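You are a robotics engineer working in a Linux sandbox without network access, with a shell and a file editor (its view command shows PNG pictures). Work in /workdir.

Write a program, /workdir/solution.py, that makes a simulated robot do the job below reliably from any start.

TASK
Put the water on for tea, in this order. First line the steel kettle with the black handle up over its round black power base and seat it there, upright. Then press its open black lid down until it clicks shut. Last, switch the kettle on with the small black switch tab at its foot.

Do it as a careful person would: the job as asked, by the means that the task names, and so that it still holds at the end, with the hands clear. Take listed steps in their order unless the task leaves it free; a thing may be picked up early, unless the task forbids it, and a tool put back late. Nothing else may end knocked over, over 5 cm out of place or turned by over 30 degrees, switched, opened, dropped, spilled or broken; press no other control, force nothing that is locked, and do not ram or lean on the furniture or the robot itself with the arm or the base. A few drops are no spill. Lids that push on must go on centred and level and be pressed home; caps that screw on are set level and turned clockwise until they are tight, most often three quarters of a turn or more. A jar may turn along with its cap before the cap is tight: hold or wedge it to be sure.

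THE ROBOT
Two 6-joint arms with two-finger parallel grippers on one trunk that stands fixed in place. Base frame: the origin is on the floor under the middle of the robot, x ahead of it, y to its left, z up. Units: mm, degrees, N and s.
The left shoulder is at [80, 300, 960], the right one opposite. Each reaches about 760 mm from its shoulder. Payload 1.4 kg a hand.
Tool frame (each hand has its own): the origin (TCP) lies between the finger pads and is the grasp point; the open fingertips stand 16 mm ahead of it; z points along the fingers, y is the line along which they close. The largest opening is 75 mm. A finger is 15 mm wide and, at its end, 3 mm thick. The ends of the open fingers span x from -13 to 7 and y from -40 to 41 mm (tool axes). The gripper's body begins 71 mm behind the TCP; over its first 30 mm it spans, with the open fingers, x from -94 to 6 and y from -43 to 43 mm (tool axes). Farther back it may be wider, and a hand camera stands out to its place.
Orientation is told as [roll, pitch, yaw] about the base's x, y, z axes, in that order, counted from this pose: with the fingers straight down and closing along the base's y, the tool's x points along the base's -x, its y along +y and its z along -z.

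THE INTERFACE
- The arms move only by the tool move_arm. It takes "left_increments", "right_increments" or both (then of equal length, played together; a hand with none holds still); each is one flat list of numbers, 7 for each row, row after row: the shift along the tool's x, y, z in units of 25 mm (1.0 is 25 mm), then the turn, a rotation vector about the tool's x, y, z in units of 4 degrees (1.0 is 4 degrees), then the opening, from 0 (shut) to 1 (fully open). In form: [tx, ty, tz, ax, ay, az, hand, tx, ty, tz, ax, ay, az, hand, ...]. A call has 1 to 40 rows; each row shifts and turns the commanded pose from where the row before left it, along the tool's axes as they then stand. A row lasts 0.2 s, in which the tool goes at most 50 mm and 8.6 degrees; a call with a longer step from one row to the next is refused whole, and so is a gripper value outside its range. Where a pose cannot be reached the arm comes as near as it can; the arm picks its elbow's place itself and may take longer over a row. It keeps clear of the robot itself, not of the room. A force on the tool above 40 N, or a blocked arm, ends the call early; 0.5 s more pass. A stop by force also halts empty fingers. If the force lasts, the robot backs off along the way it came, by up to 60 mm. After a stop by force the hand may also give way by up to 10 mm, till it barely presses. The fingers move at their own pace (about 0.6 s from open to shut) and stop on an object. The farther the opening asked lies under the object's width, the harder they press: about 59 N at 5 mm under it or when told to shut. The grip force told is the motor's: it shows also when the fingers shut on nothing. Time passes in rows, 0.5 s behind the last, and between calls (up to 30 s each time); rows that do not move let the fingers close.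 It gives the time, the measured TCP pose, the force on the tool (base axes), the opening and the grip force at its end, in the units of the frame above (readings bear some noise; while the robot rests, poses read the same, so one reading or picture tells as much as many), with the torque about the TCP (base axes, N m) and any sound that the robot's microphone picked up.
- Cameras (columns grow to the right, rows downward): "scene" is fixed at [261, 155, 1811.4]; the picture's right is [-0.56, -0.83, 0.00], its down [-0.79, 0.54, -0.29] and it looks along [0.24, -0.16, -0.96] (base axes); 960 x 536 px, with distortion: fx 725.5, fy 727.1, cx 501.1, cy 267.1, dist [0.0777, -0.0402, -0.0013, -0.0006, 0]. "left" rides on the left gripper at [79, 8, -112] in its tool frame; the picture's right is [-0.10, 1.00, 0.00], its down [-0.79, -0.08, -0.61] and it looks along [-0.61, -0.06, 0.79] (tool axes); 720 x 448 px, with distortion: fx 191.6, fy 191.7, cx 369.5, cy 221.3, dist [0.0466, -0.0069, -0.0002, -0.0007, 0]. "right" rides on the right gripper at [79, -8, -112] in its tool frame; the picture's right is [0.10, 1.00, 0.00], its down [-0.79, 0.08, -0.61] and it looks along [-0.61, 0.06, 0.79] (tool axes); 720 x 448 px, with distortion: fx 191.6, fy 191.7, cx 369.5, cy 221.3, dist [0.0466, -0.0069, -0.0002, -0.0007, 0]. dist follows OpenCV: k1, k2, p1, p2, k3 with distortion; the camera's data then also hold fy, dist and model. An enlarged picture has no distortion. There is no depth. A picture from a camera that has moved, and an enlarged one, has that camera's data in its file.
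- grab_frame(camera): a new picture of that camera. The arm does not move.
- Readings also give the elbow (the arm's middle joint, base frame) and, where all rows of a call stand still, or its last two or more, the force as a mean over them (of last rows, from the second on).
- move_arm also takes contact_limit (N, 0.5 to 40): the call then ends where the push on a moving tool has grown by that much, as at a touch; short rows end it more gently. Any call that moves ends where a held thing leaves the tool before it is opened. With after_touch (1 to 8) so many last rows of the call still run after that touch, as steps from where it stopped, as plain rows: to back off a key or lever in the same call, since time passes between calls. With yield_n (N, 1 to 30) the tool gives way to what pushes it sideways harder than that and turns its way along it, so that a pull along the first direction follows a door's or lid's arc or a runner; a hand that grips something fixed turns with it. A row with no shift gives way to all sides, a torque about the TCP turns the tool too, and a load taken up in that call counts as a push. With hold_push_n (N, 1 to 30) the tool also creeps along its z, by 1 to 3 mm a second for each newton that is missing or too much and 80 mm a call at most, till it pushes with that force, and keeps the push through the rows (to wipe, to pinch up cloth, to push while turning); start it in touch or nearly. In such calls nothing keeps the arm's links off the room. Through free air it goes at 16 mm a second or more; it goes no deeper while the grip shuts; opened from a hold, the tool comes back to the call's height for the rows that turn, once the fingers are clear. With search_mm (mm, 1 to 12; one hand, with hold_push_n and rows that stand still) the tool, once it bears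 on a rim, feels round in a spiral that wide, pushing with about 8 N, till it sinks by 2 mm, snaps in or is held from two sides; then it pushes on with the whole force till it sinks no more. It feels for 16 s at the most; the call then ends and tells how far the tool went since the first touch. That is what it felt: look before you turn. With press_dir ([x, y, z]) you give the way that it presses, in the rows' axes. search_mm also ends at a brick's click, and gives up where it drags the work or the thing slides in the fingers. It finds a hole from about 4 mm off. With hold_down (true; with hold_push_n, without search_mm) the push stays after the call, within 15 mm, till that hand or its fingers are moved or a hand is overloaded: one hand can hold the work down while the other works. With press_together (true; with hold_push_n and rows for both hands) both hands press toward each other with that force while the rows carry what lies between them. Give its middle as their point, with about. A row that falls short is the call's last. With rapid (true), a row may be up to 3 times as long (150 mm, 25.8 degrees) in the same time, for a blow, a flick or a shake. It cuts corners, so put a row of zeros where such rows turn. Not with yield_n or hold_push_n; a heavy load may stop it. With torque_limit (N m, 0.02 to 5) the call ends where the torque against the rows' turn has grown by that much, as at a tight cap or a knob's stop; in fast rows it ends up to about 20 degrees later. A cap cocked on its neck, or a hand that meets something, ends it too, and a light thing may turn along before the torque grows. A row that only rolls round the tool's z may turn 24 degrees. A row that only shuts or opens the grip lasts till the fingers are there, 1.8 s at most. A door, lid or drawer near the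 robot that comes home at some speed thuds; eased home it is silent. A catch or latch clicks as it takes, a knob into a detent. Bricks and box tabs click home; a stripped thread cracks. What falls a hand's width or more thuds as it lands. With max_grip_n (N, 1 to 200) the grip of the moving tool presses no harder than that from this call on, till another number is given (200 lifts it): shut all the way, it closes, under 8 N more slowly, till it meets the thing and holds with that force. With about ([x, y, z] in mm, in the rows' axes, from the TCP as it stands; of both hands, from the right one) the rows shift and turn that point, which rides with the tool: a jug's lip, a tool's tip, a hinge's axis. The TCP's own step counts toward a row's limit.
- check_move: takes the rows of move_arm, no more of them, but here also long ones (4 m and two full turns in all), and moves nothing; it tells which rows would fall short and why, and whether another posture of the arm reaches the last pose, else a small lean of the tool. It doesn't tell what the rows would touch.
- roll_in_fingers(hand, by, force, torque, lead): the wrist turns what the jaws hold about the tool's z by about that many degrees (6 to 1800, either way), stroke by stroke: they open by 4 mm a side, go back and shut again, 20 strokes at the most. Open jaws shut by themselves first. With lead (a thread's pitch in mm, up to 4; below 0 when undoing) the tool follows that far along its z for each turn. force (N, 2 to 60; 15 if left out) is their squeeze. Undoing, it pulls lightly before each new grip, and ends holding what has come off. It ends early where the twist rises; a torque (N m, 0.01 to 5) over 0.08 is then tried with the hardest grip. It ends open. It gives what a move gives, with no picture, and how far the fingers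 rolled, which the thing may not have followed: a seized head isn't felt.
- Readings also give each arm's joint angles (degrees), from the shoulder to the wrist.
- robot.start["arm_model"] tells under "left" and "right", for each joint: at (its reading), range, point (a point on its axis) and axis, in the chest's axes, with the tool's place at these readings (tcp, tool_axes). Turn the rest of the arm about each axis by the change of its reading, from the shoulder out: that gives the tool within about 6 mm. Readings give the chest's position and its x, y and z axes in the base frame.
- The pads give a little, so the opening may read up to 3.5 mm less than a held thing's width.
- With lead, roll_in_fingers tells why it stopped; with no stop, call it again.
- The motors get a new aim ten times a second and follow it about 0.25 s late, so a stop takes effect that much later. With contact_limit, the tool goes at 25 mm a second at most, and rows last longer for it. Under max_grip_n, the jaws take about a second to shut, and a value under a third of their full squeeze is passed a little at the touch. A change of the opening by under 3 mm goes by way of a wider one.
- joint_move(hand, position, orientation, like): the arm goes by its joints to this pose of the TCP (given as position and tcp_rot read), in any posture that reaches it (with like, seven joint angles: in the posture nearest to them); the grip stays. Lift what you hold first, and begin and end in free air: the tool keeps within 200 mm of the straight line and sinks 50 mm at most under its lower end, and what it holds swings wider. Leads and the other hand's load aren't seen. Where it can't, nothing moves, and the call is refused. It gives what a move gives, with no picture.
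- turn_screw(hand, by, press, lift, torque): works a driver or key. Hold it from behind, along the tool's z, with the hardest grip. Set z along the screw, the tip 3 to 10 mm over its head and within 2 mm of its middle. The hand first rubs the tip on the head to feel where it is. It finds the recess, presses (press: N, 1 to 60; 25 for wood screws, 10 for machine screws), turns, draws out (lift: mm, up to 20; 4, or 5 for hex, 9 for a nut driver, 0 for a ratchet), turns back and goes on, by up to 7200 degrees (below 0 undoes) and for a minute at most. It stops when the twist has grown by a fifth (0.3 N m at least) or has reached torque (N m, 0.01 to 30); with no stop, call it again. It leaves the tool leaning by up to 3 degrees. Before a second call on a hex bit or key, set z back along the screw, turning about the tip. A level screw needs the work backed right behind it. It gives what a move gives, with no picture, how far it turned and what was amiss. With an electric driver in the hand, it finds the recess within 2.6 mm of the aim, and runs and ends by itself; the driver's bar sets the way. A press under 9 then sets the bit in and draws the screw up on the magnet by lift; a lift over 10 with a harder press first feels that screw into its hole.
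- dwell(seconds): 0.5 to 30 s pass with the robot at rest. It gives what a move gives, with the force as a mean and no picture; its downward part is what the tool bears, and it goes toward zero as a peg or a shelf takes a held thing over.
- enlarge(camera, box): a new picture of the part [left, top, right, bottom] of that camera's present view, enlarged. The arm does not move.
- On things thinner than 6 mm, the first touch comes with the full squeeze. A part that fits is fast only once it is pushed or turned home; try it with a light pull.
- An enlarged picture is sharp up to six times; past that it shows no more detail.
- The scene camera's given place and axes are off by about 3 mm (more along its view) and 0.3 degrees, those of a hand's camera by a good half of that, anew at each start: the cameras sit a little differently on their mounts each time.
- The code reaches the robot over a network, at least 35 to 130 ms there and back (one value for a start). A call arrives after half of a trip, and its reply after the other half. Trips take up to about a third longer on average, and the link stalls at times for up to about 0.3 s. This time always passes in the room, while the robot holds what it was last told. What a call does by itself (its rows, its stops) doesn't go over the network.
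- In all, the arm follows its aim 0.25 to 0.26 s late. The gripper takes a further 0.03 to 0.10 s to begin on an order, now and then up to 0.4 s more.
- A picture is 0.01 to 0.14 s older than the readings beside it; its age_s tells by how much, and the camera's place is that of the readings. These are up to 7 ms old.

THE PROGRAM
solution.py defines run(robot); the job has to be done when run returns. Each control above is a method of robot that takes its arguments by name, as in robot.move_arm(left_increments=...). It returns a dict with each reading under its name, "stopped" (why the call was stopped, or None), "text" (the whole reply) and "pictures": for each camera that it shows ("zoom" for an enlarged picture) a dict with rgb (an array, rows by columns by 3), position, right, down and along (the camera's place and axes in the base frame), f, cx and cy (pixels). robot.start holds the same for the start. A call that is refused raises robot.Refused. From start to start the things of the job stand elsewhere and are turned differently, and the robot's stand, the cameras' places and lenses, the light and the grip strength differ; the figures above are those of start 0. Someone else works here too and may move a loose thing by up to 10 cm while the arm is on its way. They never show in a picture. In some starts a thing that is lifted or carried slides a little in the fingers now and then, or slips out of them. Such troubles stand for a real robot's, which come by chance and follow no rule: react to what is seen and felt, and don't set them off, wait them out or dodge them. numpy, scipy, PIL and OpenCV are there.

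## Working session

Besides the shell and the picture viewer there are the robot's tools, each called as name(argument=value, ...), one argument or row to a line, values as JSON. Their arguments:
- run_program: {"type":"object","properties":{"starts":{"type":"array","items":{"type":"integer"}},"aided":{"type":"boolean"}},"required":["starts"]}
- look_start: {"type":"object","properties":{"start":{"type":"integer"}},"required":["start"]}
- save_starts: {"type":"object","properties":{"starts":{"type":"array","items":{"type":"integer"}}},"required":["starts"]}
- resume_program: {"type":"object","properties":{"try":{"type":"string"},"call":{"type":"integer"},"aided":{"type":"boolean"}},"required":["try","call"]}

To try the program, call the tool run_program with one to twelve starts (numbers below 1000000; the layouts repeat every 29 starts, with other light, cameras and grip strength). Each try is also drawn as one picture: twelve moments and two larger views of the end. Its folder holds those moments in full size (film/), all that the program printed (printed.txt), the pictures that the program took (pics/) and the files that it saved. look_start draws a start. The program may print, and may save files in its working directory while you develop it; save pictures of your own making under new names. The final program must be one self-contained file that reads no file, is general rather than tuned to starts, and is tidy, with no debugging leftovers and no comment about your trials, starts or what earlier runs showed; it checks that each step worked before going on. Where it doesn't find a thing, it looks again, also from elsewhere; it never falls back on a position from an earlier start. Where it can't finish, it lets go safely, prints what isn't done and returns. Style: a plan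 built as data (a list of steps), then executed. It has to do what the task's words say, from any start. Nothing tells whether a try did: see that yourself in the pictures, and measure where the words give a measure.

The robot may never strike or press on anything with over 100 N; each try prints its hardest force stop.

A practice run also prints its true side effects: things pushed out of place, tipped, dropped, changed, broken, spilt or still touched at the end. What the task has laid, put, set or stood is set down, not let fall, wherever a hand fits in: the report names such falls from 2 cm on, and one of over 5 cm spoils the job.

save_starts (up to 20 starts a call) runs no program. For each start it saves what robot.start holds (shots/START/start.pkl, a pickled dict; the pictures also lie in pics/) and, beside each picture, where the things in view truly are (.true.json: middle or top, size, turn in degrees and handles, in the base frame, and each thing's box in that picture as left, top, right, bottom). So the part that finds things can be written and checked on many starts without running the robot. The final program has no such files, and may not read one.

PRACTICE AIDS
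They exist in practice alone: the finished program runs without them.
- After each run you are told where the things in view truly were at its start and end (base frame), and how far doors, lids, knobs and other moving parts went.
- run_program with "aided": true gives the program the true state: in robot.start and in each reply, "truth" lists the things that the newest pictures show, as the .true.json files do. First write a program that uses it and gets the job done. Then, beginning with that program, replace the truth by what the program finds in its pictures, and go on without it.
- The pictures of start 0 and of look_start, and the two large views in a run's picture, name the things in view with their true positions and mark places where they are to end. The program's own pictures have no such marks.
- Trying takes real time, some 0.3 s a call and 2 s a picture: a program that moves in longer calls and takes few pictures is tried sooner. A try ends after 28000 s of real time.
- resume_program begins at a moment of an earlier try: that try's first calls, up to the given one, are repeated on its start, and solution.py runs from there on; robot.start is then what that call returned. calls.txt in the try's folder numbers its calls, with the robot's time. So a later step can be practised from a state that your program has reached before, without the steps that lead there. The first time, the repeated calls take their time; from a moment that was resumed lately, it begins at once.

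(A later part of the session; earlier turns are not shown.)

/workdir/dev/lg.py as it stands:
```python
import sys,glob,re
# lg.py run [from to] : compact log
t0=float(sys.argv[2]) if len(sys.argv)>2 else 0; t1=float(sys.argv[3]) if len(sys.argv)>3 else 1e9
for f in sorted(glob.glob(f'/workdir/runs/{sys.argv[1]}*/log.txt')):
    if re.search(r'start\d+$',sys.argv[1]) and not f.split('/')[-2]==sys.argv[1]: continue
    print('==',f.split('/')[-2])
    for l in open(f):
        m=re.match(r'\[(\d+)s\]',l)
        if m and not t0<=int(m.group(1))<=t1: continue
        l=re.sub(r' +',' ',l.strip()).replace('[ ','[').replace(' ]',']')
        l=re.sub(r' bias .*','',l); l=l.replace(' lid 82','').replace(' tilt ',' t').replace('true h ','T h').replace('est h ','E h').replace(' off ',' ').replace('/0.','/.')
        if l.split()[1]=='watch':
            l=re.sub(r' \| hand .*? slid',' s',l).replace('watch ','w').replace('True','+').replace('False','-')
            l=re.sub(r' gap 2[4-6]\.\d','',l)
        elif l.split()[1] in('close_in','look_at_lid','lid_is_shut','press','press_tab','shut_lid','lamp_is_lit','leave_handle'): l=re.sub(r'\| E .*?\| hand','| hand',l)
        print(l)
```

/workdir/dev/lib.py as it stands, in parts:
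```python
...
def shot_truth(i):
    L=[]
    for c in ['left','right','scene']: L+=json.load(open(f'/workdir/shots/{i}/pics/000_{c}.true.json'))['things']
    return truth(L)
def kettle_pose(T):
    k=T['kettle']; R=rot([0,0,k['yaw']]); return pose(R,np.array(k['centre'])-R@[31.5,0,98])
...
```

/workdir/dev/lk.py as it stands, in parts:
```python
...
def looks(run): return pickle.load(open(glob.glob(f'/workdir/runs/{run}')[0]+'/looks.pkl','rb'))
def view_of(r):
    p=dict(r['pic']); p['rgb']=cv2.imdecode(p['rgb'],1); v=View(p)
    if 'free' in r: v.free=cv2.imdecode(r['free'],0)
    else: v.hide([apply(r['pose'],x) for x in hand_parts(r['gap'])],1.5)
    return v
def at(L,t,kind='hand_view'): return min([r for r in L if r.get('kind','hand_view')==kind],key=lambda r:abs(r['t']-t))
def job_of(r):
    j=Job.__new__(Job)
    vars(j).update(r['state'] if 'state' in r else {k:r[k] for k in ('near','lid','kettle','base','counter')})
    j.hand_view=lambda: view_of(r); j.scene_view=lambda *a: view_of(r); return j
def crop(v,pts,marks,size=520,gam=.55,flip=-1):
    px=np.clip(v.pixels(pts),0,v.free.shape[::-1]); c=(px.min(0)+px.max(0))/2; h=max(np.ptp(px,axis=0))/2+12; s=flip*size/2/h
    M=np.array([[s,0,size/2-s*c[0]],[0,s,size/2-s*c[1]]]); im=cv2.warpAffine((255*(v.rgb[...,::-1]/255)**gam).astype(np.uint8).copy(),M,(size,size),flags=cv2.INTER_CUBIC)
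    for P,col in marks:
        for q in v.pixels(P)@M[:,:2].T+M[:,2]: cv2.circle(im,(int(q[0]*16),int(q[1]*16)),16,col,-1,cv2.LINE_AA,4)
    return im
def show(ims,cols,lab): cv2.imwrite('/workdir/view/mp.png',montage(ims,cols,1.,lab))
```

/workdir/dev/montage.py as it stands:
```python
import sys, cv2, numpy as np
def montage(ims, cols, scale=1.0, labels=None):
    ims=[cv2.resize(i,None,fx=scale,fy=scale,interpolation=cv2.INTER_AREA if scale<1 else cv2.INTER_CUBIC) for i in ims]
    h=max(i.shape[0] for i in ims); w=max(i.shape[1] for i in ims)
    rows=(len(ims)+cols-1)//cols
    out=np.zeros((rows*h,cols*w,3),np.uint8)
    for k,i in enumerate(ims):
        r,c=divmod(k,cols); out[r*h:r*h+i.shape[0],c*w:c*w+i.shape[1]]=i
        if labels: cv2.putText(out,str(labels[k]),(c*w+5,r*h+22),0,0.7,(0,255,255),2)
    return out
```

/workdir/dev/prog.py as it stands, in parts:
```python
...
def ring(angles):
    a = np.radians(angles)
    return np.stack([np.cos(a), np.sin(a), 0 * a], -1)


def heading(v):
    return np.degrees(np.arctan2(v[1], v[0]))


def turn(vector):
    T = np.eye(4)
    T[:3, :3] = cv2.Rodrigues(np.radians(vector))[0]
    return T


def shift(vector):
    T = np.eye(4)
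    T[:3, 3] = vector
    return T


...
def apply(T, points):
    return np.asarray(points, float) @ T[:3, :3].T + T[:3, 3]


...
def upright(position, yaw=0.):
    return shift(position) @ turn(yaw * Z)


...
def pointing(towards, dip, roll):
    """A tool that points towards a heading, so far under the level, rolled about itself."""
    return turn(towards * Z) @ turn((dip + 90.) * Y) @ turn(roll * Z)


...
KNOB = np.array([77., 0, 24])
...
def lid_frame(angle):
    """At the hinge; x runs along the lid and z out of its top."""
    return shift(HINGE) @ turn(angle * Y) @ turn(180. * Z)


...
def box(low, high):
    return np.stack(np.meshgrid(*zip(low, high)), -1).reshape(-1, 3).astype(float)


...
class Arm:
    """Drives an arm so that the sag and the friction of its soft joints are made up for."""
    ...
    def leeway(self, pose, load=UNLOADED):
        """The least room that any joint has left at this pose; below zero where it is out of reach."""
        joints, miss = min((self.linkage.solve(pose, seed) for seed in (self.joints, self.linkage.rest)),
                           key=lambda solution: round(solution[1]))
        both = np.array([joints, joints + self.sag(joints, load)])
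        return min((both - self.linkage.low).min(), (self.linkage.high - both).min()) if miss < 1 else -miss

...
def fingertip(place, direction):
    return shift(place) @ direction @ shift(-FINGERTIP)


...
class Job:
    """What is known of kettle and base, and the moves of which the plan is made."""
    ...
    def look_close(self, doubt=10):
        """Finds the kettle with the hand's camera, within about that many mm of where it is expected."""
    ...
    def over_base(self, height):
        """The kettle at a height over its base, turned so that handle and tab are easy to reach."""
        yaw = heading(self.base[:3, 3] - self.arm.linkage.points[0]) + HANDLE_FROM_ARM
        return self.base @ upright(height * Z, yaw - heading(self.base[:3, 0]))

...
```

run_program(
  starts=[30,8],
  aided=true,
)

```text
start 30: the program ran to its end; ended at 121 s after 130 calls; force stops 0; side effects: none; picture: runs/036_start30/film.png
truly, at the start (base frame, mm): kettle middle [494.0, -86.0, 858.0], turned -135.0 degrees; kettle base top [718.0, 118.0, 777.0], turned 172.0 degrees; kettle lid middle [479.0, -102.0, 1016.0], turned to 81.8 degrees (shut 0.0, open 82.0); kettle switch middle [409.0, -35.0, 782.0], turned to 0.0 degrees (shut 0.0, open 14.0); gym card middle [612.0, -216.0, 761.0], turned -130.0 degrees; library card middle [665.0, -269.0, 761.0], turned -135.0 degrees; kettle base middle [718.0, 118.0, 771.0], turned -98.0 degrees; old drive middle [799.0, -389.0, 765.0], turned -50.0 degrees; card shredder power button middle [822.0, -252.0, 930.0], slid to -0.0 (shut 0.0, open 2.0)
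truly, at the end (base frame, mm): kettle middle [689.0, 100.0, 874.0], turned -150.0 degrees; kettle lid middle [714.0, 114.0, 975.0], turned to -0.0 degrees (shut 0.0, open 82.0); kettle switch middle [621.0, 171.0, 789.0], turned to 14.0 degrees (shut 0.0, open 14.0); kettle base middle [718.0, 118.0, 771.0], turned -98.0 degrees; gym card middle [612.0, -216.0, 761.0], turned -130.0 degrees; library card middle [665.0, -269.0, 761.0], turned -135.0 degrees
truly, parts that move: kettle lid turns from 0 (shut) to 82 (open) degrees: 81.8 at the start, -0 to 82 on the way, -0 at the end; kettle switch turns from 0 (shut) to 14 (open) degrees: 0 at the start, 0 to 14 on the way, 14 at the end; card shredder power button slides from 0 (shut) to 2 (open) mm: -0 at the start, -0 to -0 on the way, -0 at the end
The kettle is on its base, shut and switched on.

start 8: the program ran to its end; ended at 105 s after 114 calls; force stops 0; side effects: none; picture: runs/036_start8/film.png
truly, at the start (base frame, mm): kettle middle [555.0, -76.0, 858.0], turned -135.0 degrees; kettle base top [723.0, 160.0, 777.0], turned 48.0 degrees; kettle lid middle [540.0, -92.0, 1016.0], turned to 81.8 degrees (shut 0.0, open 82.0); kettle switch middle [469.0, -25.0, 782.0], turned to 0.0 degrees (shut 0.0, open 14.0); gym card middle [672.0, -206.0, 761.0], turned -130.0 degrees; library card middle [725.0, -259.0, 761.0], turned -135.0 degrees; kettle base middle [723.0, 160.0, 771.0], turned 138.0 degrees; old drive middle [799.0, -318.0, 765.0], turned -50.0 degrees; card shredder power button middle [822.0, -182.0, 930.0], slid to -0.0 (shut 0.0, open 2.0)
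truly, at the end (base frame, mm): kettle middle [697.0, 142.0, 874.0], turned -146.0 degrees; kettle lid middle [721.0, 157.0, 975.0], turned to -0.0 degrees (shut 0.0, open 82.0); kettle switch middle [624.0, 207.0, 789.0], turned to 14.0 degrees (shut 0.0, open 14.0); kettle base middle [723.0, 160.0, 771.0], turned 138.0 degrees; gym card middle [672.0, -206.0, 761.0], turned -130.0 degrees; library card middle [725.0, -259.0, 761.0], turned -135.0 degrees; card shredder middle [834.0, -85.0, 860.0], turned -45.0 degrees
truly, parts that move: kettle lid turns from 0 (shut) to 82 (open) degrees: 81.8 at the start, -0 to 81.9 on the way, -0 at the end; kettle switch turns from 0 (shut) to 14 (open) degrees: 0 at the start, 0 to 14 on the way, 14 at the end; card shredder power button slides from 0 (shut) to 2 (open) mm: -0 at the start, -0 to -0 on the way, -0 at the end; drive dock erase button slides from 0 (shut) to 2 (open) mm: -0 at the start, -0 to -0 on the way, -0 at the end
The kettle is on its base, shut and switched on.
```

```bash
cd /workdir; python3 dev/lg.py 036_start30 30 90; python3 dev/lg.py 036_start8 30 80; grep -c . runs/036_start30/log.txt; ls runs | tail -60 | tr '\n' ' '; grep -l "LID=0" runs/*/log.txt | while read f; do grep -m1 "LID=0" $f | grep -v lid_is_shut | cut -c1-200 | sed "s|^|$f |"; done
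```

```text
== 036_start30
[30s] close_in K103/.94 K97/.96 K103/.96 | T h-0 t0.1 [-202. -181.6] | hand [135.3 -37.5 189.6]
[33s] close_in K100/.95 | T h-0 t0.1 [-202. -181.6] | hand [112.7 -14.3 183.]
[39s] close_in K93/.95 K92/.96 | T h-0 t0.1 [-202. -181.6] | hand [96.6 0.2 178.2]
[41s] take_handle K92/.91 | T h0 t0.1 [-201.7 -182.] | E h4 t0.8/.0 [-200. -181.4] | hand [94.3 -2.4 176.7] slid [-1.5 1.3 -0.4] gap 26.1 F 52.4
[44s] lift_kettle | T h8 t2.3 [-207.2 -173.] | E h17 t3.1/.0 [-203.3 -167.5] | hand [90.3 -7.1 185.9] slid [-1.5 1.3 -0.4] gap 25.7 F 53.0
[44s] w+ K92/.90 K98/.98 b63/.70 | T h9 t2.1 [-206.4 -174.3] | E h6 t1.9/.0 [-205.1 -174.2] s [-2.4 2.7 -0.2] F 53.0
[46s] w+ K90/.86 K97/.96 b65/.72 | T h36 t3.2 [-211.2 -160.5] | E h32 t2.7/.0 [-209. -160.1] s [-1.8 2.5 -0.2] F 53.2
[47s] w+ K91/.88 K97/.97 b65/.72 | T h41 t0.8 [-213. -160.3] | E h38 t0.7/.0 [-211. -159.5] s [-2.5 2.7 -0.2] F 53.4
[49s] w+ K91/.86 K97/.96 b65/.72 | T h43 t1.1 [-182.2 -131.2] | E h37 t0.9/.0 [-180.8 -129.8] s [-2.2 2.6 -0.2] F 52.6
[50s] w+ K97/.90 K96/.98 b50/.64 | T h46 t0.6 [-154.8 -114.8] | E h38 t0.8/.0 [-153.3 -114.5] s [-1.3 3.7 2.4] F 53.4
[52s] w+ K96/.90 K97/.98 b47/.68 | T h47 t1.1 [-129.6 -92.9] | E h41 t0.8/.0 [-128.3 -92.2] s [-1.3 3.7 2.4] F 52.4
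[54s] w+ K96/.88 K109/.98 b41/.66 | T h50 t0.5 [-101.5 -76.3] | E h42 t0.6/.0 [-99.9 -75.1] s [-1.4 3.6 2.5] F 53.4
[55s] w+ K94/.89 K104/.94 b43/.73 | T h42 t1.0 [-80.3 -54.2] | E h31 t0.7/.0 [-78.7 -53.3] s [-1.2 3.5 2.5] F 53.5
[57s] w+ K95/.87 K98/.96 b42/.76 | T h51 t0.9 [-53.9 -35.9] | E h39 t0.3/.0 [-51.6 -35.4] s [-1.3 3.6 2.5] F 52.5
[58s] w+ K98/.92 K99/1.00 B23/.88 | T h53 t1.1 [-26.8 -20.9] | E h46 t0.8/1.0 [-22.6 -18.7] s [-1.3 3.6 2.4] F 52.7
[60s] w+ K99/.93 K101/.97 B38/.93 | T h44 t1.5 [-5.8 -3.5] | E h41 t1.0/.4 [-3.7 -2.8] s [-1.3 3.6 2.4] F 52.8
[62s] w+ K99/.93 K109/.97 B36/.88 | T h26 t1.0 [-5.3 -3.8] | E h24 t0.6/.3 [-3.7 -3.6] s [-1.3 3.7 2.5] F 52.5
[63s] w+ K98/.92 K102/.94 B39/.93 | T h30 t0.6 [-0.9 -0.1] | E h28 t0.5/.1 [0.6 0.4] s [-1.3 3.6 2.5] F 53.0
[63s] carry_kettle | T h30 t0.6 [-0.9 -0.1] | E h28 t0.5/.1 [0.6 0.4] | hand [93.6 -2. 177.1] slid [-1.3 3.6 2.5] gap 25.6 F 53.0
[71s] set_down | T h16 t0.1 [-1.4 -2.3] | E h8 t0.8/.1 [-4.6 -1.1] | hand [93.6 -2. 177.1]
[74s] leave_handle K95/.93 | T h16 t0.1 [-1.4 -2.3] | hand [165. -64.3 196.8]
[74s] is_seated True K102/.98 K135/.95 B41/.98 | T h16 t0.1 [-1.4 -2.3] | E h17 t0.0/.6 [-0.9 -1.5] | hand [164. -63.3 204.2]
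[88s] close_in K122/1.00 K126/1.00 K126/1.00 | T h16 t0.1 [-1.4 -2.3] | hand [125.9 -7.8 285.4]
[90s] reply ['heard: click']
== 036_start8
[32s] close_in K96/.97 K95/.97 | T h-0 t0.0 [-146. -214.] | hand [95.9 0.2 180.4]
[35s] take_handle K92/.93 | T h0 t0.1 [-146.9 -213.3] | E h0 t0.6/.0 [-147.5 -215.7] | hand [91.5 -3. 179.1] slid [-2.3 2.1 -2.3] gap 26.2 F 49.9
[37s] lift_kettle | T h3 t1.2 [-150.7 -211.8] | E h11 t1.8/.0 [-147.3 -207.4] | hand [87.9 -3.2 189.4] slid [-2.3 2.1 -2.3] gap 25.7 F 49.9
[37s] w+ K88/.92 K81/.98 b55/.61 | T h4 t1.3 [-150.7 -212.8] | E h7 t1.1/.0 [-151.6 -214.4] s [-3. 3.4 -2.5] F 49.9
[39s] w+ K101/.94 K83/1.00 b62/.69 | T h25 t2.5 [-151.4 -213.9] | E h28 t2.2/.0 [-152.4 -215.6] s [-2.4 4.6 1.] F 49.9
[41s] w+ K99/.93 K84/.98 b59/.66 | T h28 t2.0 [-155.1 -212.] | E h30 t1.7/.0 [-155.3 -213.6] s [-2.4 4.7 1.1] F 50.5
[42s] w+ K97/.91 K85/.99 b57/.63 | T h33 t1.1 [-155.8 -208.9] | E h34 t1.2/.0 [-157.2 -209.7] s [-2.5 4.5 1.1] F 50.1
[44s] w+ K99/.93 K85/.98 b50/.56 | T h38 t0.4 [-137. -181.2] | E h41 t0.1/.0 [-137.9 -182.8] s [-2.5 4.6 1.] F 49.7
[46s] w+ K101/.94 K83/.97 b51/.59 | T h35 t1.1 [-116.8 -157.] | E h37 t1.1/.0 [-118.6 -159.4] s [-1.3 4.4 4.3] F 50.0
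[47s] w+ K100/.93 K84/.94 b43/.61 | T h35 t0.6 [-99.1 -131.3] | E h38 t0.1/.0 [-100.1 -132.4] s [-1.3 4.5 4.2] F 50.1
[49s] w+ K101/.94 K78/.89 b37/.58 | T h36 t0.5 [-79.3 -104.8] | E h37 t0.2/.0 [-79.8 -105.6] s [-1.2 4.4 4.4] F 49.8
[50s] w+ K98/.91 K82/.90 b36/.65 | T h37 t0.6 [-59. -79.1] | E h39 t0.1/.0 [-59.9 -79.4] s [-1.3 4.5 4.2] F 49.8
[52s] w+ K98/.91 K81/.91 b29/.64 | T h42 t0.4 [-39.4 -53.4] | E h44 t0.4/.0 [-40. -53.8] s [-1.3 4.5 4.3] F 49.5
[54s] w+ K103/.96 K93/.85 B21/.91 | T h38 t0.4 [-18.1 -25.1] | E h39 t0.4/.2 [-18.3 -24.9] s [-1.3 4.4 4.3] F 50.3
[55s] w+ K103/.96 K124/.91 B21/.81 | T h43 t0.8 [2.3 -3.6] | E h43 t0.9/.1 [2.4 -4.] s [-1.3 4.5 4.3] F 50.0
[57s] w+ K103/.96 K122/.94 B37/.86 | T h24 t0.8 [-3.1 -1.6] | E h24 t0.6/.2 [-2.7 -1.1] s [-1.3 4.5 4.4] F 49.7
[57s] carry_kettle | T h24 t0.8 [-3.1 -1.6] | E h24 t0.6/.2 [-2.7 -1.1] | hand [89.8 -4.5 179.5] slid [-1.3 4.5 4.4] gap 25.7 F 49.7
[65s] set_down | T h16 t0.2 [0.4 -0.2] | E h8 t0.7/.2 [-3.3 -1.7] | hand [89.8 -4.5 179.5]
[68s] leave_handle K98/.96 | T h16 t0.2 [0.4 -0.2] | hand [165.1 -64.5 197.3]
[68s] is_seated True K101/.98 K154/.94 B46/.98 | T h16 t0.2 [0.4 -0.2] | E h16 t0.0/.6 [1.5 0.3] | hand [166.9 -64.1 196.6]
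[76s] close_in K128/1.00 K125/.99 | T h16 t0.2 [0.4 -0.2] | hand [128.8 -8.2 287.]
[78s] reply ['heard: click']
37
009_start1 010_start1 011_start1 012_start1 013_start1 014_start1 015_start1 016_start1 017_start1 018_start1 019_start1 020_start1 021_start1 022_start1 023_start12 023_start18 024_start12 024_start3 024_start7 025_start0 025_start2 025_start4 025_start5 025_start6 025_start8 026_start8 027_start8 028_start8 029_start10 029_start11 029_start13 029_start14 029_start15 029_start16 029_start17 029_start19 029_start8 029_start9 030_start15 030_start8 031_start17 032_start17 033_start15 033_start37 033_start44 034_start30 035_start29 035_start31 035_start32 035_start33 035_start34 035_start35 035_start36 035_start38 035_start39 035_start40 035_start41 035_start42 036_start30 036_start8 runs/030_start15/log.txt [91s] watch  K60/0.82 LID=0 K78/0.97 LID=82 | true h 18 tilt 10.3 off [-197.1 -217.5] lid 82 | est h 19 tilt 9.8/0.0 off [-198.  -218.9] | hand [ 95.9  -3.6 180.7] slid [-5.7 15.3 15.4] gap 25.5 F 55.
runs/032_start17/log.txt [364s] leave_handle  K86/0.96 LID=0 | true h -0 tilt 0.1 off [-111.8 -245.4] lid -0 | est h -7 tilt 0.4/0.0 off [-122.1 -253.7] | hand [137.4 -80.8 177.2]
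```

```bash
cd /workdir; cat dev/lk.py; cat dev/mk.sh; cat dev/lib.py | head -60; tail -32 runs/036_start8/calls.txt | tr '\n' ';'; tail -9 runs/036_start8/log.txt | cut -c1-200; ls runs/036_start8/pics | tail -24 | tr '\n' ' '
```

```text
import sys,pickle,glob; sys.path.insert(0,'/workdir/dev')
from prog import *
from montage import montage
import lib
np.set_printoptions(precision=1,suppress=True,linewidth=200)
def looks(run): return pickle.load(open(glob.glob(f'/workdir/runs/{run}')[0]+'/looks.pkl','rb'))
def view_of(r):
    p=dict(r['pic']); p['rgb']=cv2.imdecode(p['rgb'],1); v=View(p)
    if 'free' in r: v.free=cv2.imdecode(r['free'],0)
    else: v.hide([apply(r['pose'],x) for x in hand_parts(r['gap'])],1.5)
    return v
def at(L,t,kind='hand_view'): return min([r for r in L if r.get('kind','hand_view')==kind],key=lambda r:abs(r['t']-t))
def job_of(r):
    j=Job.__new__(Job)
    vars(j).update(r['state'] if 'state' in r else {k:r[k] for k in ('near','lid','kettle','base','counter')})
    j.hand_view=lambda: view_of(r); j.scene_view=lambda *a: view_of(r); return j
def crop(v,pts,marks,size=520,gam=.55,flip=-1):
    px=np.clip(v.pixels(pts),0,v.free.shape[::-1]); c=(px.min(0)+px.max(0))/2; h=max(np.ptp(px,axis=0))/2+12; s=flip*size/2/h
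    M=np.array([[s,0,size/2-s*c[0]],[0,s,size/2-s*c[1]]]); im=cv2.warpAffine((255*(v.rgb[...,::-1]/255)**gam).astype(np.uint8).copy(),M,(size,size),flags=cv2.INTER_CUBIC)
    for P,col in marks:
        for q in v.pixels(P)@M[:,:2].T+M[:,2]: cv2.circle(im,(int(q[0]*16),int(q[1]*16)),16,col,-1,cv2.LINE_AA,4)
    return im
def show(ims,cols,lab): cv2.imwrite('/workdir/view/mp.png',montage(ims,cols,1.,lab))
cd /workdir; if [ "$1" = clean ]; then cp dev/prog.py solution.py; else cat dev/prog.py dev/debug.py > solution.py; fi; python3 -c "import ast;ast.parse(open('solution.py').read())"
import numpy as np, cv2, pickle, json
from scipy.spatial.transform import Rotation as Rot
from scipy.optimize import least_squares
np.set_printoptions(precision=1, suppress=True, linewidth=160)
DOWN=np.diag([-1.,1,-1]); Z=np.array([0,0,1.])
def rot(v): return Rot.from_rotvec(np.asarray(v,float),degrees=True).as_matrix()
def rotvec(R): return Rot.from_matrix(R).as_rotvec(degrees=True)
def pose(R,p):
    T=np.eye(4);T[:3,:3]=R;T[:3,3]=p;return T
def inv(T): return pose(T[:3,:3].T,-T[:3,:3].T@T[:3,3])
def app(T,p): return np.asarray(p,float)@T[:3,:3].T+T[:3,3]
def read_pose(r,h): return pose(Rot.from_euler('xyz',r[h+'_tcp_rot'],degrees=True).as_matrix()@DOWN,r[h+'_position'])
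def aim(heading,dip,roll=0):
    "fingers point along heading, dip degrees under the horizontal"
    return rot([0,0,heading])@rot([0,dip-90,0])@DOWN@rot([0,0,roll])
class Kin:
    def __init__(s,start,h):
        m=start['arm_model'][h]; k=[0,1,3,4,5,6]; s.k=k
        s.at=np.array(m['at'])[k]; s.range=np.array(m['range'])[k]
        c=np.array(start['chest position'])
        s.pt=np.array(m['point'])[k]+c; s.ax=np.array(m['axis'])[k]; s.ax/=np.linalg.norm(s.ax,axis=1)[:,None]
        u,_,v=np.linalg.svd(np.array(m['tool_axes']).T)
        s.T0=pose(u@v,np.array(m['tcp'])+c)
    def fk(s,q,full=False):
        T=np.eye(4);P=[];A=[]
        for a,p,d in zip(s.ax,s.pt,q-s.at):
            P.append(app(T,p));A.append(T[:3,:3]@a)
            R=cv2.Rodrigues(a*np.radians(d))[0]; T=T@pose(R,p-R@p)
        T=T@s.T0
        return (T,np.array(P),np.array(A)) if full else T
    def ik(s,T,q=None):
        q=s.at.copy() if q is None else q.copy()
        for it in range(80):
            F,P,A=s.fk(q,True)
            e=np.r_[T[:3,3]-F[:3,3],200*cv2.Rodrigues(T[:3,:3]@F[:3,:3].T)[0].ravel()]
            if np.linalg.norm(e)<0.1: break
            J=np.vstack([np.cross(A,F[:3,3]-P).T,200*A.T])
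            dq=np.degrees(np.linalg.solve(J.T@J+100*np.eye(6),J.T@e))
            dq*=min(1,20/np.abs(dq).max())
            q=np.clip(q+dq,s.range[:,0],s.range[:,1])
        return q,np.linalg.norm(e)
    def margin(s,q): return np.minimum(q-s.range[:,0],s.range[:,1]-q)
def truth(things):
    T={}
    for t in things: T[t['name']+('_top' if 'top' in t else '')]=t
    return T
def shot_truth(i):
    L=[]
    for c in ['left','right','scene']: L+=json.load(open(f'/workdir/shots/{i}/pics/000_{c}.true.json'))['things']
    return truth(L)
def kettle_pose(T):
    k=T['kettle']; R=rot([0,0,k['yaw']]); return pose(R,np.array(k['centre'])-R@[31.5,0,98])
def project(pic,P):
    P=np.asarray(P,float); d=P-np.asarray(pic['position'])
    x,y,z=d@np.asarray(pic['right']),d@np.asarray(pic['down']),d@np.asarray(pic['along'])
    x=x/z;y=y/z
    if 'dist' in pic:
        k1,k2,p1,p2,k3=pic['dist']; r=x*x+y*y; g=1+r*(k1+r*(k2+r*k3))
        x,y=x*g+2*p1*x*y+p2*(r+2*x*x),y*g+p1*(r+2*y*y)+2*p2*x*y
    return np.stack([pic['cx']+pic['f']*x,pic['cy']+pic.get('fy',pic['f'])*y],-1)
83 73.1 s joint_move;84 73.9 s joint_move;85 74.0 s grab_frame;86 75.7 s move_arm;87 75.8 s grab_frame;88 78.2 s move_arm;89 79.4 s move_arm;90 80.4 s move_arm;91 82.8 s move_arm;92 84.2 s move_arm;93 86.4 s move_arm;94 88.0 s move_arm;95 88.1 s grab_frame;96 89.5 s joint_move;97 90.5 s joint_move;98 91.4 s joint_move;99 92.4 s joint_move;100 93.2 s joint_move;101 93.2 s grab_frame;102 95.0 s move_arm;103 95.7 s move_arm;104 96.6 s move_arm;105 96.7 s grab_frame;106 97.7 s move_arm;107 97.8 s grab_frame;108 99.0 s move_arm;109 99.0 s grab_frame;110 101.1 s move_arm;111 102.7 s move_arm;112 102.8 s grab_frame;113 104.4 s move_arm;114 105.3 s joint_move;[88s] shut_lid   | true h 16 tilt 0.2 off [ 0.4 -0.2] lid -0 |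 est h 16 tilt 0.0/0.6 off [1.5 0.3] | hand [126.   -7.7 306.3]
[88s] lid_is_shut True K131/0.98 LID=0 | true h 16 tilt 0.2 off [ 0.4 -0.2] lid -0 | est h 16 tilt 0.0/0.6 off [1.5 0.3] | hand [121.2  -8.9 306.7]
[98s] close_in  K95/0.92 K74/0.96 K76/0.93 | true h 16 tilt 0.2 off [ 0.4 -0.2] lid -0 | est h 16 tilt 0.0/0.6 off [1.5 0.3] | hand [  66.8 -112.5   73.4]
[99s] close_in  K69/0.90 | true h 16 tilt 0.2 off [ 0.4 -0.2] lid -0 | est h 16 tilt 0.0/0.6 off [1.5 0.3] | hand [  62.3 -108.    49.9]
[101s]   reply ['heard: click']
[103s] press   | true h 16 tilt 0.2 off [ 0.4 -0.2] lid -0 | est h 16 tilt 0.0/0.6 off [1.5 0.3] | hand [  63.4 -107.8   59.1]
[103s] press_tab   | true h 16 tilt 0.2 off [ 0.4 -0.2] lid -0 | est h 16 tilt 0.0/0.6 off [1.5 0.3] | hand [  63.4 -107.8   59.1]
[103s] lamp_is_lit True K71/0.92 | true h 16 tilt 0.2 off [ 0.4 -0.2] lid -0 | est h 16 tilt 0.0/0.6 off [1.5 0.3] | hand [  64.4 -107.1   58. ]
[105s] real 180 cpu 26
076_zoom.json 076_zoom.png 085_left.json 085_left.png 089_left.json 089_left.png 090_zoom.json 090_zoom.png 096_left.json 096_left.png 098_left.json 098_left.png 108_left.json 108_left.png 115_left.json 115_left.png 120_left.json 120_left.png 122_left.json 122_left.png 124_left.json 124_left.png 128_left.json 128_left.png 
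```

```bash
cd /workdir; cat > dev/t20.py <<'E'
from lk import *
ims=[];lab=[]
for run,ts in (('036_start8',(74,76,88,93)),('036_start30',(84,86,100,104))):
    L=looks(run)
    for t in ts:
        r=at(L,t); v=view_of(r); j=job_of(r)
        try: j.look_close(30)
        except Exception as e: print(e)
        pts=apply(j.near@lid_frame(j.lid),box([40,-35,0],[115,35,30]))
        ang=np.arange(0,360,30)
        marks=[(apply(j.near@lid_frame(j.lid),ring(ang)*12+[77,0,16]),(0,255,0)),(apply(j.near@lid_frame(j.lid),[[77,0,0],[77,0,24]]),(0,0,255))]
        ims.append(crop(v,pts,marks,400)); lab.append(f"{run} {r['t']:.0f} lid {j.lid}")
show(ims,4,lab)
E
cd dev; python3 t20.py
```

```text
(no output)
```

View /workdir/view/mp.png

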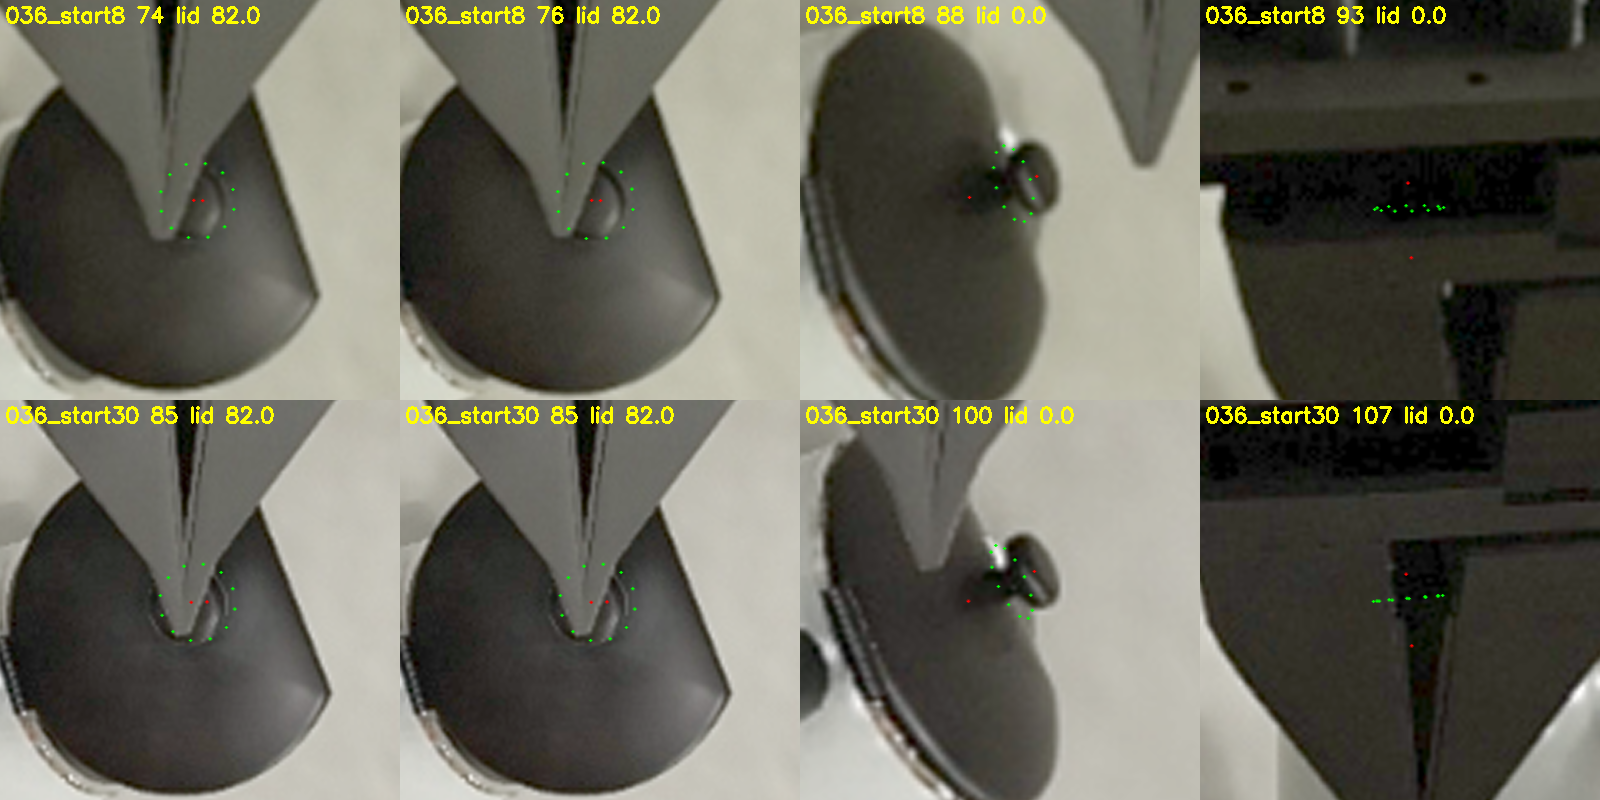

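```bash
cd /workdir; cat dev/ed.py; cat dev/t12.py | head -30; cat > dev/t21.py <<'E'
from lk import *
import pickle
opts=[(t,d) for d in (42,50,58,68) for t in (180,165,195)]
print(opts)
for i in range(20):
    st=pickle.load(open(f'/workdir/shots/{i}/start.pkl','rb'))
    class R: start=st
    a=Arm(R,'left'); T=lib.shot_truth(i); K=lib.kettle_pose(T)
    out=[]
    for t,d in opts:
        f=pointing(t,d,0.)
        P=[K@fingertip(apply(lid_frame(x),KNOB),f) for x in (0,82)]
        P+=[p@shift(-70*Z) for p in P]
        out.append(min(a.leeway(p) for p in P))
    print(i,K[:2,3],round(heading(K[:3,0])%360),np.array(out).round())
E
cd dev; python3 t21.py
```

```text
class Ed:
    def __init__(s,p='/workdir/dev/prog.py'): s.p=p; s.s=open(p).read()
    def rep(s,a,b):
        assert s.s.count(a)==1,(s.s.count(a),a)
        s.s=s.s.replace(a,b)
    def between(s,a,b,new):
        i=s.s.index(a); j=s.s.index(b,i); s.s=s.s[:i]+new+s.s[j:]
    def save(s): open(s.p,'w').write(s.s)
import sys,time; sys.path.insert(0,'/workdir/dev')
import lib,pickle
from prog import *
from multiprocessing import Pool
np.set_printoptions(precision=0,suppress=True,linewidth=200)
class R: Refused=RuntimeError
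def g2(skew,roll):
    s=np.sign(skew); return shift(GRIP_POINT) @ turn(-s*roll * X) @ pointing(180. - skew, 0, -90.*s)
FIRM=[g2(45,15),g2(54,10)]; MIR=[g2(-45,15),g2(-54,10)]
r=R(); r.start=pickle.load(open(f'/workdir/shots/0/start.pkl','rb')); j=Job(r)
def lee(g,A,B):
    load=(-KETTLE_WEIGHT * Z, apply(inverse(g), KETTLE_MIDDLE)); s,e=A@g,B@g
    return min(*(j.arm.leeway(p@shift(-STAND_OFF*Z))+4 for p in (s,e)),*(j.arm.leeway(p,load) for p in [s]+path(s,e,130,40)))
def one(n):
    rng=np.random.default_rng(n); T=lib.shot_truth(n%20); K=lib.kettle_pose(T); b=np.array(T['kettle base']['centre']); b[2]=760; j.base=upright(b)
    while True:
        d=ring(rng.uniform(0,360))*rng.uniform(50,100)*(n>=40); K2=upright(K[:3,3]+d,rng.uniform(130,230))
        if np.linalg.norm(K2[:3,3]-b)>180: break
    end=j.over_base(16.5); direct=[lee(g,K2,end) for g in FIRM]; best=(-99,)
    if max(direct[:2])<4:
        for a in (-45,-30,-15,15,30,45):
            P=K2@turn(a*Z); on=max(lee(g,P,end) for g in FIRM[:2])
            if on>0: best=max(best,*[(min(on,lee(g,K2,P)),a,i) for i,g in enumerate(FIRM+MIR)])
    return n,K2[:2,3],heading(K2[:3,0])%360,np.array(direct),best
with Pool(2) as p: Rr=p.map(one,range(400))
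for name,S in (('as laid',Rr[:80]),('moved',Rr[80:])):
    print(name,len(S),'direct',sum(max(x[3][:2])>=4 for x in S),'staged',sum(max(x[3][:2])<4 and x[4][0]>=4 for x in S))
    for x in S:
        if max(x[3][:2])<4 and (name=='as laid' or x[4][0]<4): print('  ',x[1],round(x[2]),x[3],np.array(x[4]))
[(180, 42), (165, 42), (195, 42), (180, 50), (165, 50), (195, 50), (180, 58), (165, 58), (195, 58), (180, 68), (165, 68), (195, 68)]
0 [544.3 -20.7] 225 [-109.  -73. -145. -117.  -84. -148. -118.  -93. -144. -112. -101. -136.]
1 [516.3 -63.7] 225 [-139.  -86. -179. -126.  -96. -155. -128. -103. -151. -126. -107. -142.]
2 [547.4 -67.8] 184 [-17.  25. -48. -37. -23. -66. -66. -52. -83. -91. -88. -97.]
3 [577.   93.2] 211 [ -40.   12.  -86.  -64.  -13. -103.  -68.  -58. -104. -100.  -86. -108.]
4 [516.7 -27.9] 193 [ -63.   20. -109.  -40.  -22.  -72.  -67.  -42.  -92.  -80.  -68. -102.]
5 [610.4  37.1] 222 [ -88.  -51. -130.  -95.  -66. -128. -100.  -80. -120. -113. -100. -125.]
6 [531.3 -34.7] 225 [-126.  -76. -169. -119.  -87. -149. -122.  -96. -146. -121. -101. -138.]
7 [ 536.5 -112.8] 141 [  12.   -3.   -6.  -29.  -32.  -32.  -58.  -60.  -61. -101. -103. -104.]
8 [577.3 -53.7] 225 [-129.  -96. -166. -131. -103. -160. -133. -111. -154. -135. -124. -146.]
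9 [558.7  28.8] 229 [-111.  -71. -151. -118.  -82. -150. -117.  -90. -143. -112. -100. -125.]
10 [572.5 -18.1] 178 [ 25.  38. -19. -23. -13. -42. -52. -42. -68. -81. -80. -88.]
11 [515.3 -61.7] 225 [-139.  -85. -179. -125.  -95. -153. -127. -102. -150. -126. -110. -142.]
12 [533.4  64.2] 213 [-120.    0. -160.  -82.  -31. -104.  -97.  -66. -125.  -98.  -93. -125.]
13 [569.3 -45.7] 225 [-124.  -89. -161. -126.  -97. -157. -127. -106. -150. -129. -118. -140.]
14 [531.3 -78.7] 225 [-130.  -98. -163. -134. -104. -162. -133. -110. -156. -132. -118. -146.]
15 [537.7   0.2] 131 [ 40.  28.  44.  23.  12.  28. -19. -75. -14. -80. -69. -76.]
16 [575.4 -37.7] 201 [ -50.  -22.  -87.  -64.  -39.  -95.  -82.  -67. -101.  -98.  -94. -107.]
17 [568.3 -44.7] 225 [-124.  -88. -161. -126.  -96. -156. -127. -106. -150. -128. -117. -140.]
18 [539.2 -78.1] 130 [ 39.  12.  41. -17. -26. -15. -46. -55. -44. -89. -91. -88.]
19 [511.  -57.2] 149 [ 44.  44.  37.  27.  27.  20. -21. -22. -28. -60. -63. -64.]
```

```bash
cd /workdir; cat > dev/t21.py <<'E'
from lk import *
import pickle
from multiprocessing import Pool
np.set_printoptions(precision=0,suppress=True,linewidth=250)
st=pickle.load(open(f'/workdir/shots/0/start.pkl','rb'))
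class R: start=st; Refused=RuntimeError
j=Job(R); a=j.arm
print(a.linkage.low,a.linkage.high)
opts=[(t,d,r,k) for r in (0,180) for k in (1,.6,0) for d in (20,32,45) for t in (100,120,140,160,180,205) if not (k==0 and abs(t-180)>25)]
def one(i):
    T=lib.shot_truth(i%20); K=lib.kettle_pose(T)
    if i>=20:
        b=np.array(T['kettle base']['centre']); b[2]=760; j.base=upright(b); K=j.over_base(16.5)
    out=[]
    for t,d,r,k in opts:
        P=[K@fingertip(apply(lid_frame(x),KNOB),turn(k*x*Y)@pointing(t,d,r)) for x in (0,82)]
        P+=[p@shift(-60*Z) for p in P]
        out.append(min(a.leeway(p) for p in P))
    return out
with Pool(2) as p: M=np.array(p.map(one,range(28)))
print([round(heading(lib.kettle_pose(lib.shot_truth(i))[:3,0])%360) for i in range(20)])
for o,c in zip(opts,M.T):
    if (c>3).sum()>3: print(o,' '.join(f'{max(x,-9):3.0f}' for x in c),(c>3).sum())
E
cd dev; nproc; time python3 t21.py
```

```text
2
[-148.  -88.    2.  -88.    2. -118.] [173. 118. 175.  88. 178. 118.]
[225, 225, 184, 211, 193, 222, 225, 141, 225, 229, 178, 225, 213, 225, 225, 131, 201, 225, 130, 149]
(100, 20, 0, 1)  17  19  13  11  11  17  17  -9  23  16  10  19  10  21  22  -9  15  21  -9  -9  17  12  23  23  22  22  -9  -6 22
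(100, 32, 0, 1)  26  28  20  18  18  25  26  -9  32  24  -6  28  18  30  31  -9  22  30  -9  -9  24  -9  -9  -9  -9  -9  -9  -9 16
(100, 45, 0, 1)  21  16  -9  27  27  32  19  -9  12  22  -9  16  27  23  17  -9  -9  23  -9  -9  -2  -9  -9  -9  -9  -9  -9  -9 13
(100, 20, 0, 0.6)  53  48  36  34  34  51  52  -9  56  51  26  48  30  55  49  -9  47  55  -9  -9  41  12  33  31  40  39  -9  -6 22
(120, 20, 0, 0.6)  20  21  18  16  16  21  20  -9  26  18  16  20  15  24  24  -9  19  24  -9  -7  22  28  27  27  26  26  28  28 24
(140, 20, 0, 0.6)  -9  -9  -9  -9  -9  -9  -9  -9  -9  -9  -9  -9  -9  -9  -9  -9  -9  -9  -9  -9  -9   6   4   4   3   3   7   7 7
(100, 32, 0, 0.6)  44  38  41  43  43  60  41  -9  45  44  -6  38  42  45  39  -9  56  45  -9  -9  49  -9  -9  -9  -9  -9  -9  -9 16
(120, 32, 0, 0.6)  26  21  40  35  33  42  24  -9  28  26  36  21  36  27  22  -9  42  27  -9  18  38  -9  -3  -5  21  19  -9  -9 20
(140, 32, 0, 0.6)   6  -7  17  13  14  18   2  12  14   3  17  -9   9  14   6  -9  19  14  -9  12  20  -8  20  12  26  26  -9  -9 20
(100, 45, 0, 0.6)  36  32  -9  37  32  32  34  -9  12  36  -9  32  45  34  32  -9  -9  35  -9  -9  -2  -9  -9  -9  -9  -9  -9  -9 13
(120, 45, 0, 0.6)  20  16  -2  48  46  33  18  -9  -5  20  -9  16  37  21  17  -9  24  21  -9  -9  38  -9  -9  -9  -9  -9  -9  -9 14
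(140, 45, 0, 0.6)   5  -2  30  31  38  -2   3  -9  -9   5  33  -1  21  -9  -9  -9  12  -9  -9  27  41  -9  -9  -9  -9  -9  -9  -9 11
(160, 45, 0, 0.6)  -9  -9  -2  15  21  -9  -9  -9  -9  -9  34  -9   6  -9  -9  26  -9  -9  -9  26  26  -9  -9  -9  -9  -9  -9  -9 7
(160, 20, 0, 0)  -9  -9  50  33  38  23  -9  62  -9  -9  63  -9  25  -9  -9  32  35  -9  41  55  42  42  46  47  46  46  32  35 19
(180, 20, 0, 0)  -9  -9  28  14  21  -9  -9  64  -9  -9  40  -9  -9  -9  -9  56  -9  -9  62  54  23  -9  -9  -9  -9  -9  -9  -9 9
(205, 20, 0, 0)  -9  -9  -9  -9  -9  -9  -9  49  -9  -9  15  -9  -9  -9  -9  52  -9  -9  62  39  -9  -9  -9  -9  -9  -9  -9  -9 5
(160, 32, 0, 0)  -9  -9  55  42  47  -9  -9  53  -9  -9  63  -9  31  -9  -9  42  36  -9  49  64  47  -9  -9  -9  -9  -9  -9  -9 11
(180, 32, 0, 0)  -9  -9  28  -9  11  -9  -9  58  -9  -9  49  -9  -9  -9  -9  61  -9  -9  63  64  11  -9  -9  -9  -9  -9  -9  -9 8
(205, 32, 0, 0)  -9  -9  -9  -9  -9  -9  -9  44  -9  -9  -9  -9  -9  -9  -9  65  -9  -9  63  48  -9  -9  -9  -9  -9  -9  -9  -9 4
(160, 45, 0, 0)  -9  -9  -2  16  22  -9  -9  -9  -9  -9  34  -9   8  -9  -9  19  -9  -9  -9  38  16  -9  -9  -9  -9  -9  -9  -9 7
real	9m13.527s
user	15m51.561s
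sys	0m0.267s
```

```bash
cd /workdir; cat > dev/t21.py <<'E'
from lk import *
import pickle
from multiprocessing import Pool
np.set_printoptions(precision=0,suppress=True,linewidth=250)
st=pickle.load(open(f'/workdir/shots/0/start.pkl','rb'))
class R: start=st; Refused=RuntimeError
j=Job(R); a=j.arm
opts=[(t,d) for d in (32,24) for t in (105,120,135,150,165,180)]
def pinch(f,x):
    return fingertip(apply(lid_frame(x),KNOB),turn(x*Y)@f@turn(-x*f[1,1]*Y))@shift(7*Z)
def one(i):
    T=lib.shot_truth(i%20); K=lib.kettle_pose(T)
    if i>=20:
        b=np.array(T['kettle base']['centre']); b[2]=760; j.base=upright(b); K=j.over_base(16.5)
    out=[]
    for t,d in opts:
        P=[K@pinch(pointing(t,d,0),x) for x in (0,82)]
        P+=[p@shift(-50*Z) for p in P]
        out.append(min(a.leeway(p) for p in P))
    return out
with Pool(2) as p: M=np.array(p.map(one,range(28)))
print('         ',' '.join(str(round(heading(lib.kettle_pose(lib.shot_truth(i))[:3,0])%360)) for i in range(20)))
for o,c in zip(opts,M.T): print(o,' '.join(f'{max(x,-9):3.0f}' for x in c),(c>3).sum())
for t,d in opts:
    print(t,d,[apply(pinch(pointing(t,d,0),x),[79,8,-112]) for x in (0,27,55,82)])
E
cd dev; time OMP_NUM_THREADS=1 python3 t21.py
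```

```text
          225 225 184 211 193 222 225 141 225 229 178 225 213 225 225 131 201 225 130 149
(105, 32)  14   9  28  27  26  27  12  -9  16  14  26   9  26  15  10  -9  32  15  -9  -9  31  -9  -9  -9  -9  -9  -9  -9 17
(120, 32)  -9  -9  35  17  22   5  -9  -9  -9  -9  35  -9   8  -9  -9  -9  20  -9  -9  23  27  -9  -7  -9  -1  -2  -9  -9 9
(135, 32)  -9  -9  21   8  11  -9  -9  -9  -9  -9  34  -9  -9  -9  -9  -9   9  -9  -9  40  14  -9  -1  -3  18  18  -9  -9 9
(150, 32)  -9  -9  23  -9   4  -9  -9  40  -9  -9  32  -9  -9  -9  -9  40  -9  -9  32  57  13  -9  -9  -9  -9  -9  -9  -9 8
(165, 32)  -9  -9  19  -9  -9  -9  -9  53  -9  -9  41  -9  -9  -9  -9  53  -9  -9  55  67  -7  -9  -9  -9  -9  -9  -9  -9 6
(180, 32)  -9  -9  31   2  17  -9  -9  56  -9  -9  50  -9  -9  -9  -9  63  -9  -9  64  67  16  -9  -9  -9  -9  -9  -9  -9 8
(105, 24)  23  18  22  20  19  29  20  -9  24  23  20  18  18  24  19  -9  25  24  -9  -9  25  -7  22  15  31  31  -9  -9 21
(120, 24)  -9  -9  26  22  22  13  -9  -9  -5  -9  23  -9  16  -9  -9  -9  28  -9  -9  21  28  36  37  38  37  37  23  28 16
(135, 24)  -9  -9  25   8  13  -9  -9  37  -9  -9  40  -9   1  -9  -9  -2  11  -9  -9  33  17  23  22  23  22  22  23  23 15
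(150, 24)  -9  -9  21  11  13  -9  -9  53  -9  -9  33  -9  -9  -9  -9  33  -9  -9  39  47  15  -9  -3  -4  17  15  -9  -9 11
(165, 24)  -9  -9  27  -9  21  -9  -9  68  -9  -9  38  -9  -9  -9  -9  48  -9  -9  55  58  22  -9  -9  -9  -9  -9  -9  -9 8
(180, 24)  -9  -9  33  16  26  -9  -9  72  -9  -9  44  -9  -9  -9  -9  60  -9  -9  70  61  28  -9  -9  -9  -9  -9  -9  -9 9
105 32 [array([  14., -142.,  220.]), array([  37., -141.,  255.]), array([  80., -138.,  271.]), array([ 128., -133.,  258.])]
120 32 [array([  50., -129.,  220.]), array([  75., -126.,  254.]), array([ 123., -116.,  265.]), array([ 173., -100.,  243.])]
135 32 [array([  81., -108.,  220.]), array([ 106., -103.,  253.]), array([153., -86., 265.]), array([201., -62., 246.])]
150 32 [array([106., -79., 220.]), array([128., -74., 253.]), array([170., -57., 269.]), array([214., -32., 259.])]
165 32 [array([122., -45., 220.]), array([142., -42., 253.]), array([178., -31., 272.]), array([218., -15., 272.])]
180 32 [array([129.,  -8., 220.]), array([148.,  -8., 252.]), array([182.,  -8., 273.]), array([219.,  -8., 276.])]
105 24 [array([  14., -140.,  200.]), array([  28., -142.,  237.]), array([  65., -141.,  259.]), array([ 109., -139.,  254.])]
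120 24 [array([  49., -128.,  200.]), array([  67., -129.,  236.]), array([ 110., -123.,  251.]), array([ 158., -110.,  235.])]
135 24 [array([  80., -107.,  200.]), array([ 100., -106.,  234.]), array([143., -94., 249.]), array([191., -73., 233.])]
150 24 [array([104., -78., 200.]), array([125., -77., 234.]), array([165., -63., 250.]), array([209., -41., 242.])]
165 24 [array([120., -45., 200.]), array([140., -44., 233.]), array([176., -35., 253.]), array([216., -20., 252.])]
180 24 [array([127.,  -8., 200.]), array([147.,  -8., 232.]), array([180.,  -8., 253.]), array([217.,  -8., 256.])]
real	0m54.970s
user	1m31.173s
sys	0m0.181s
```

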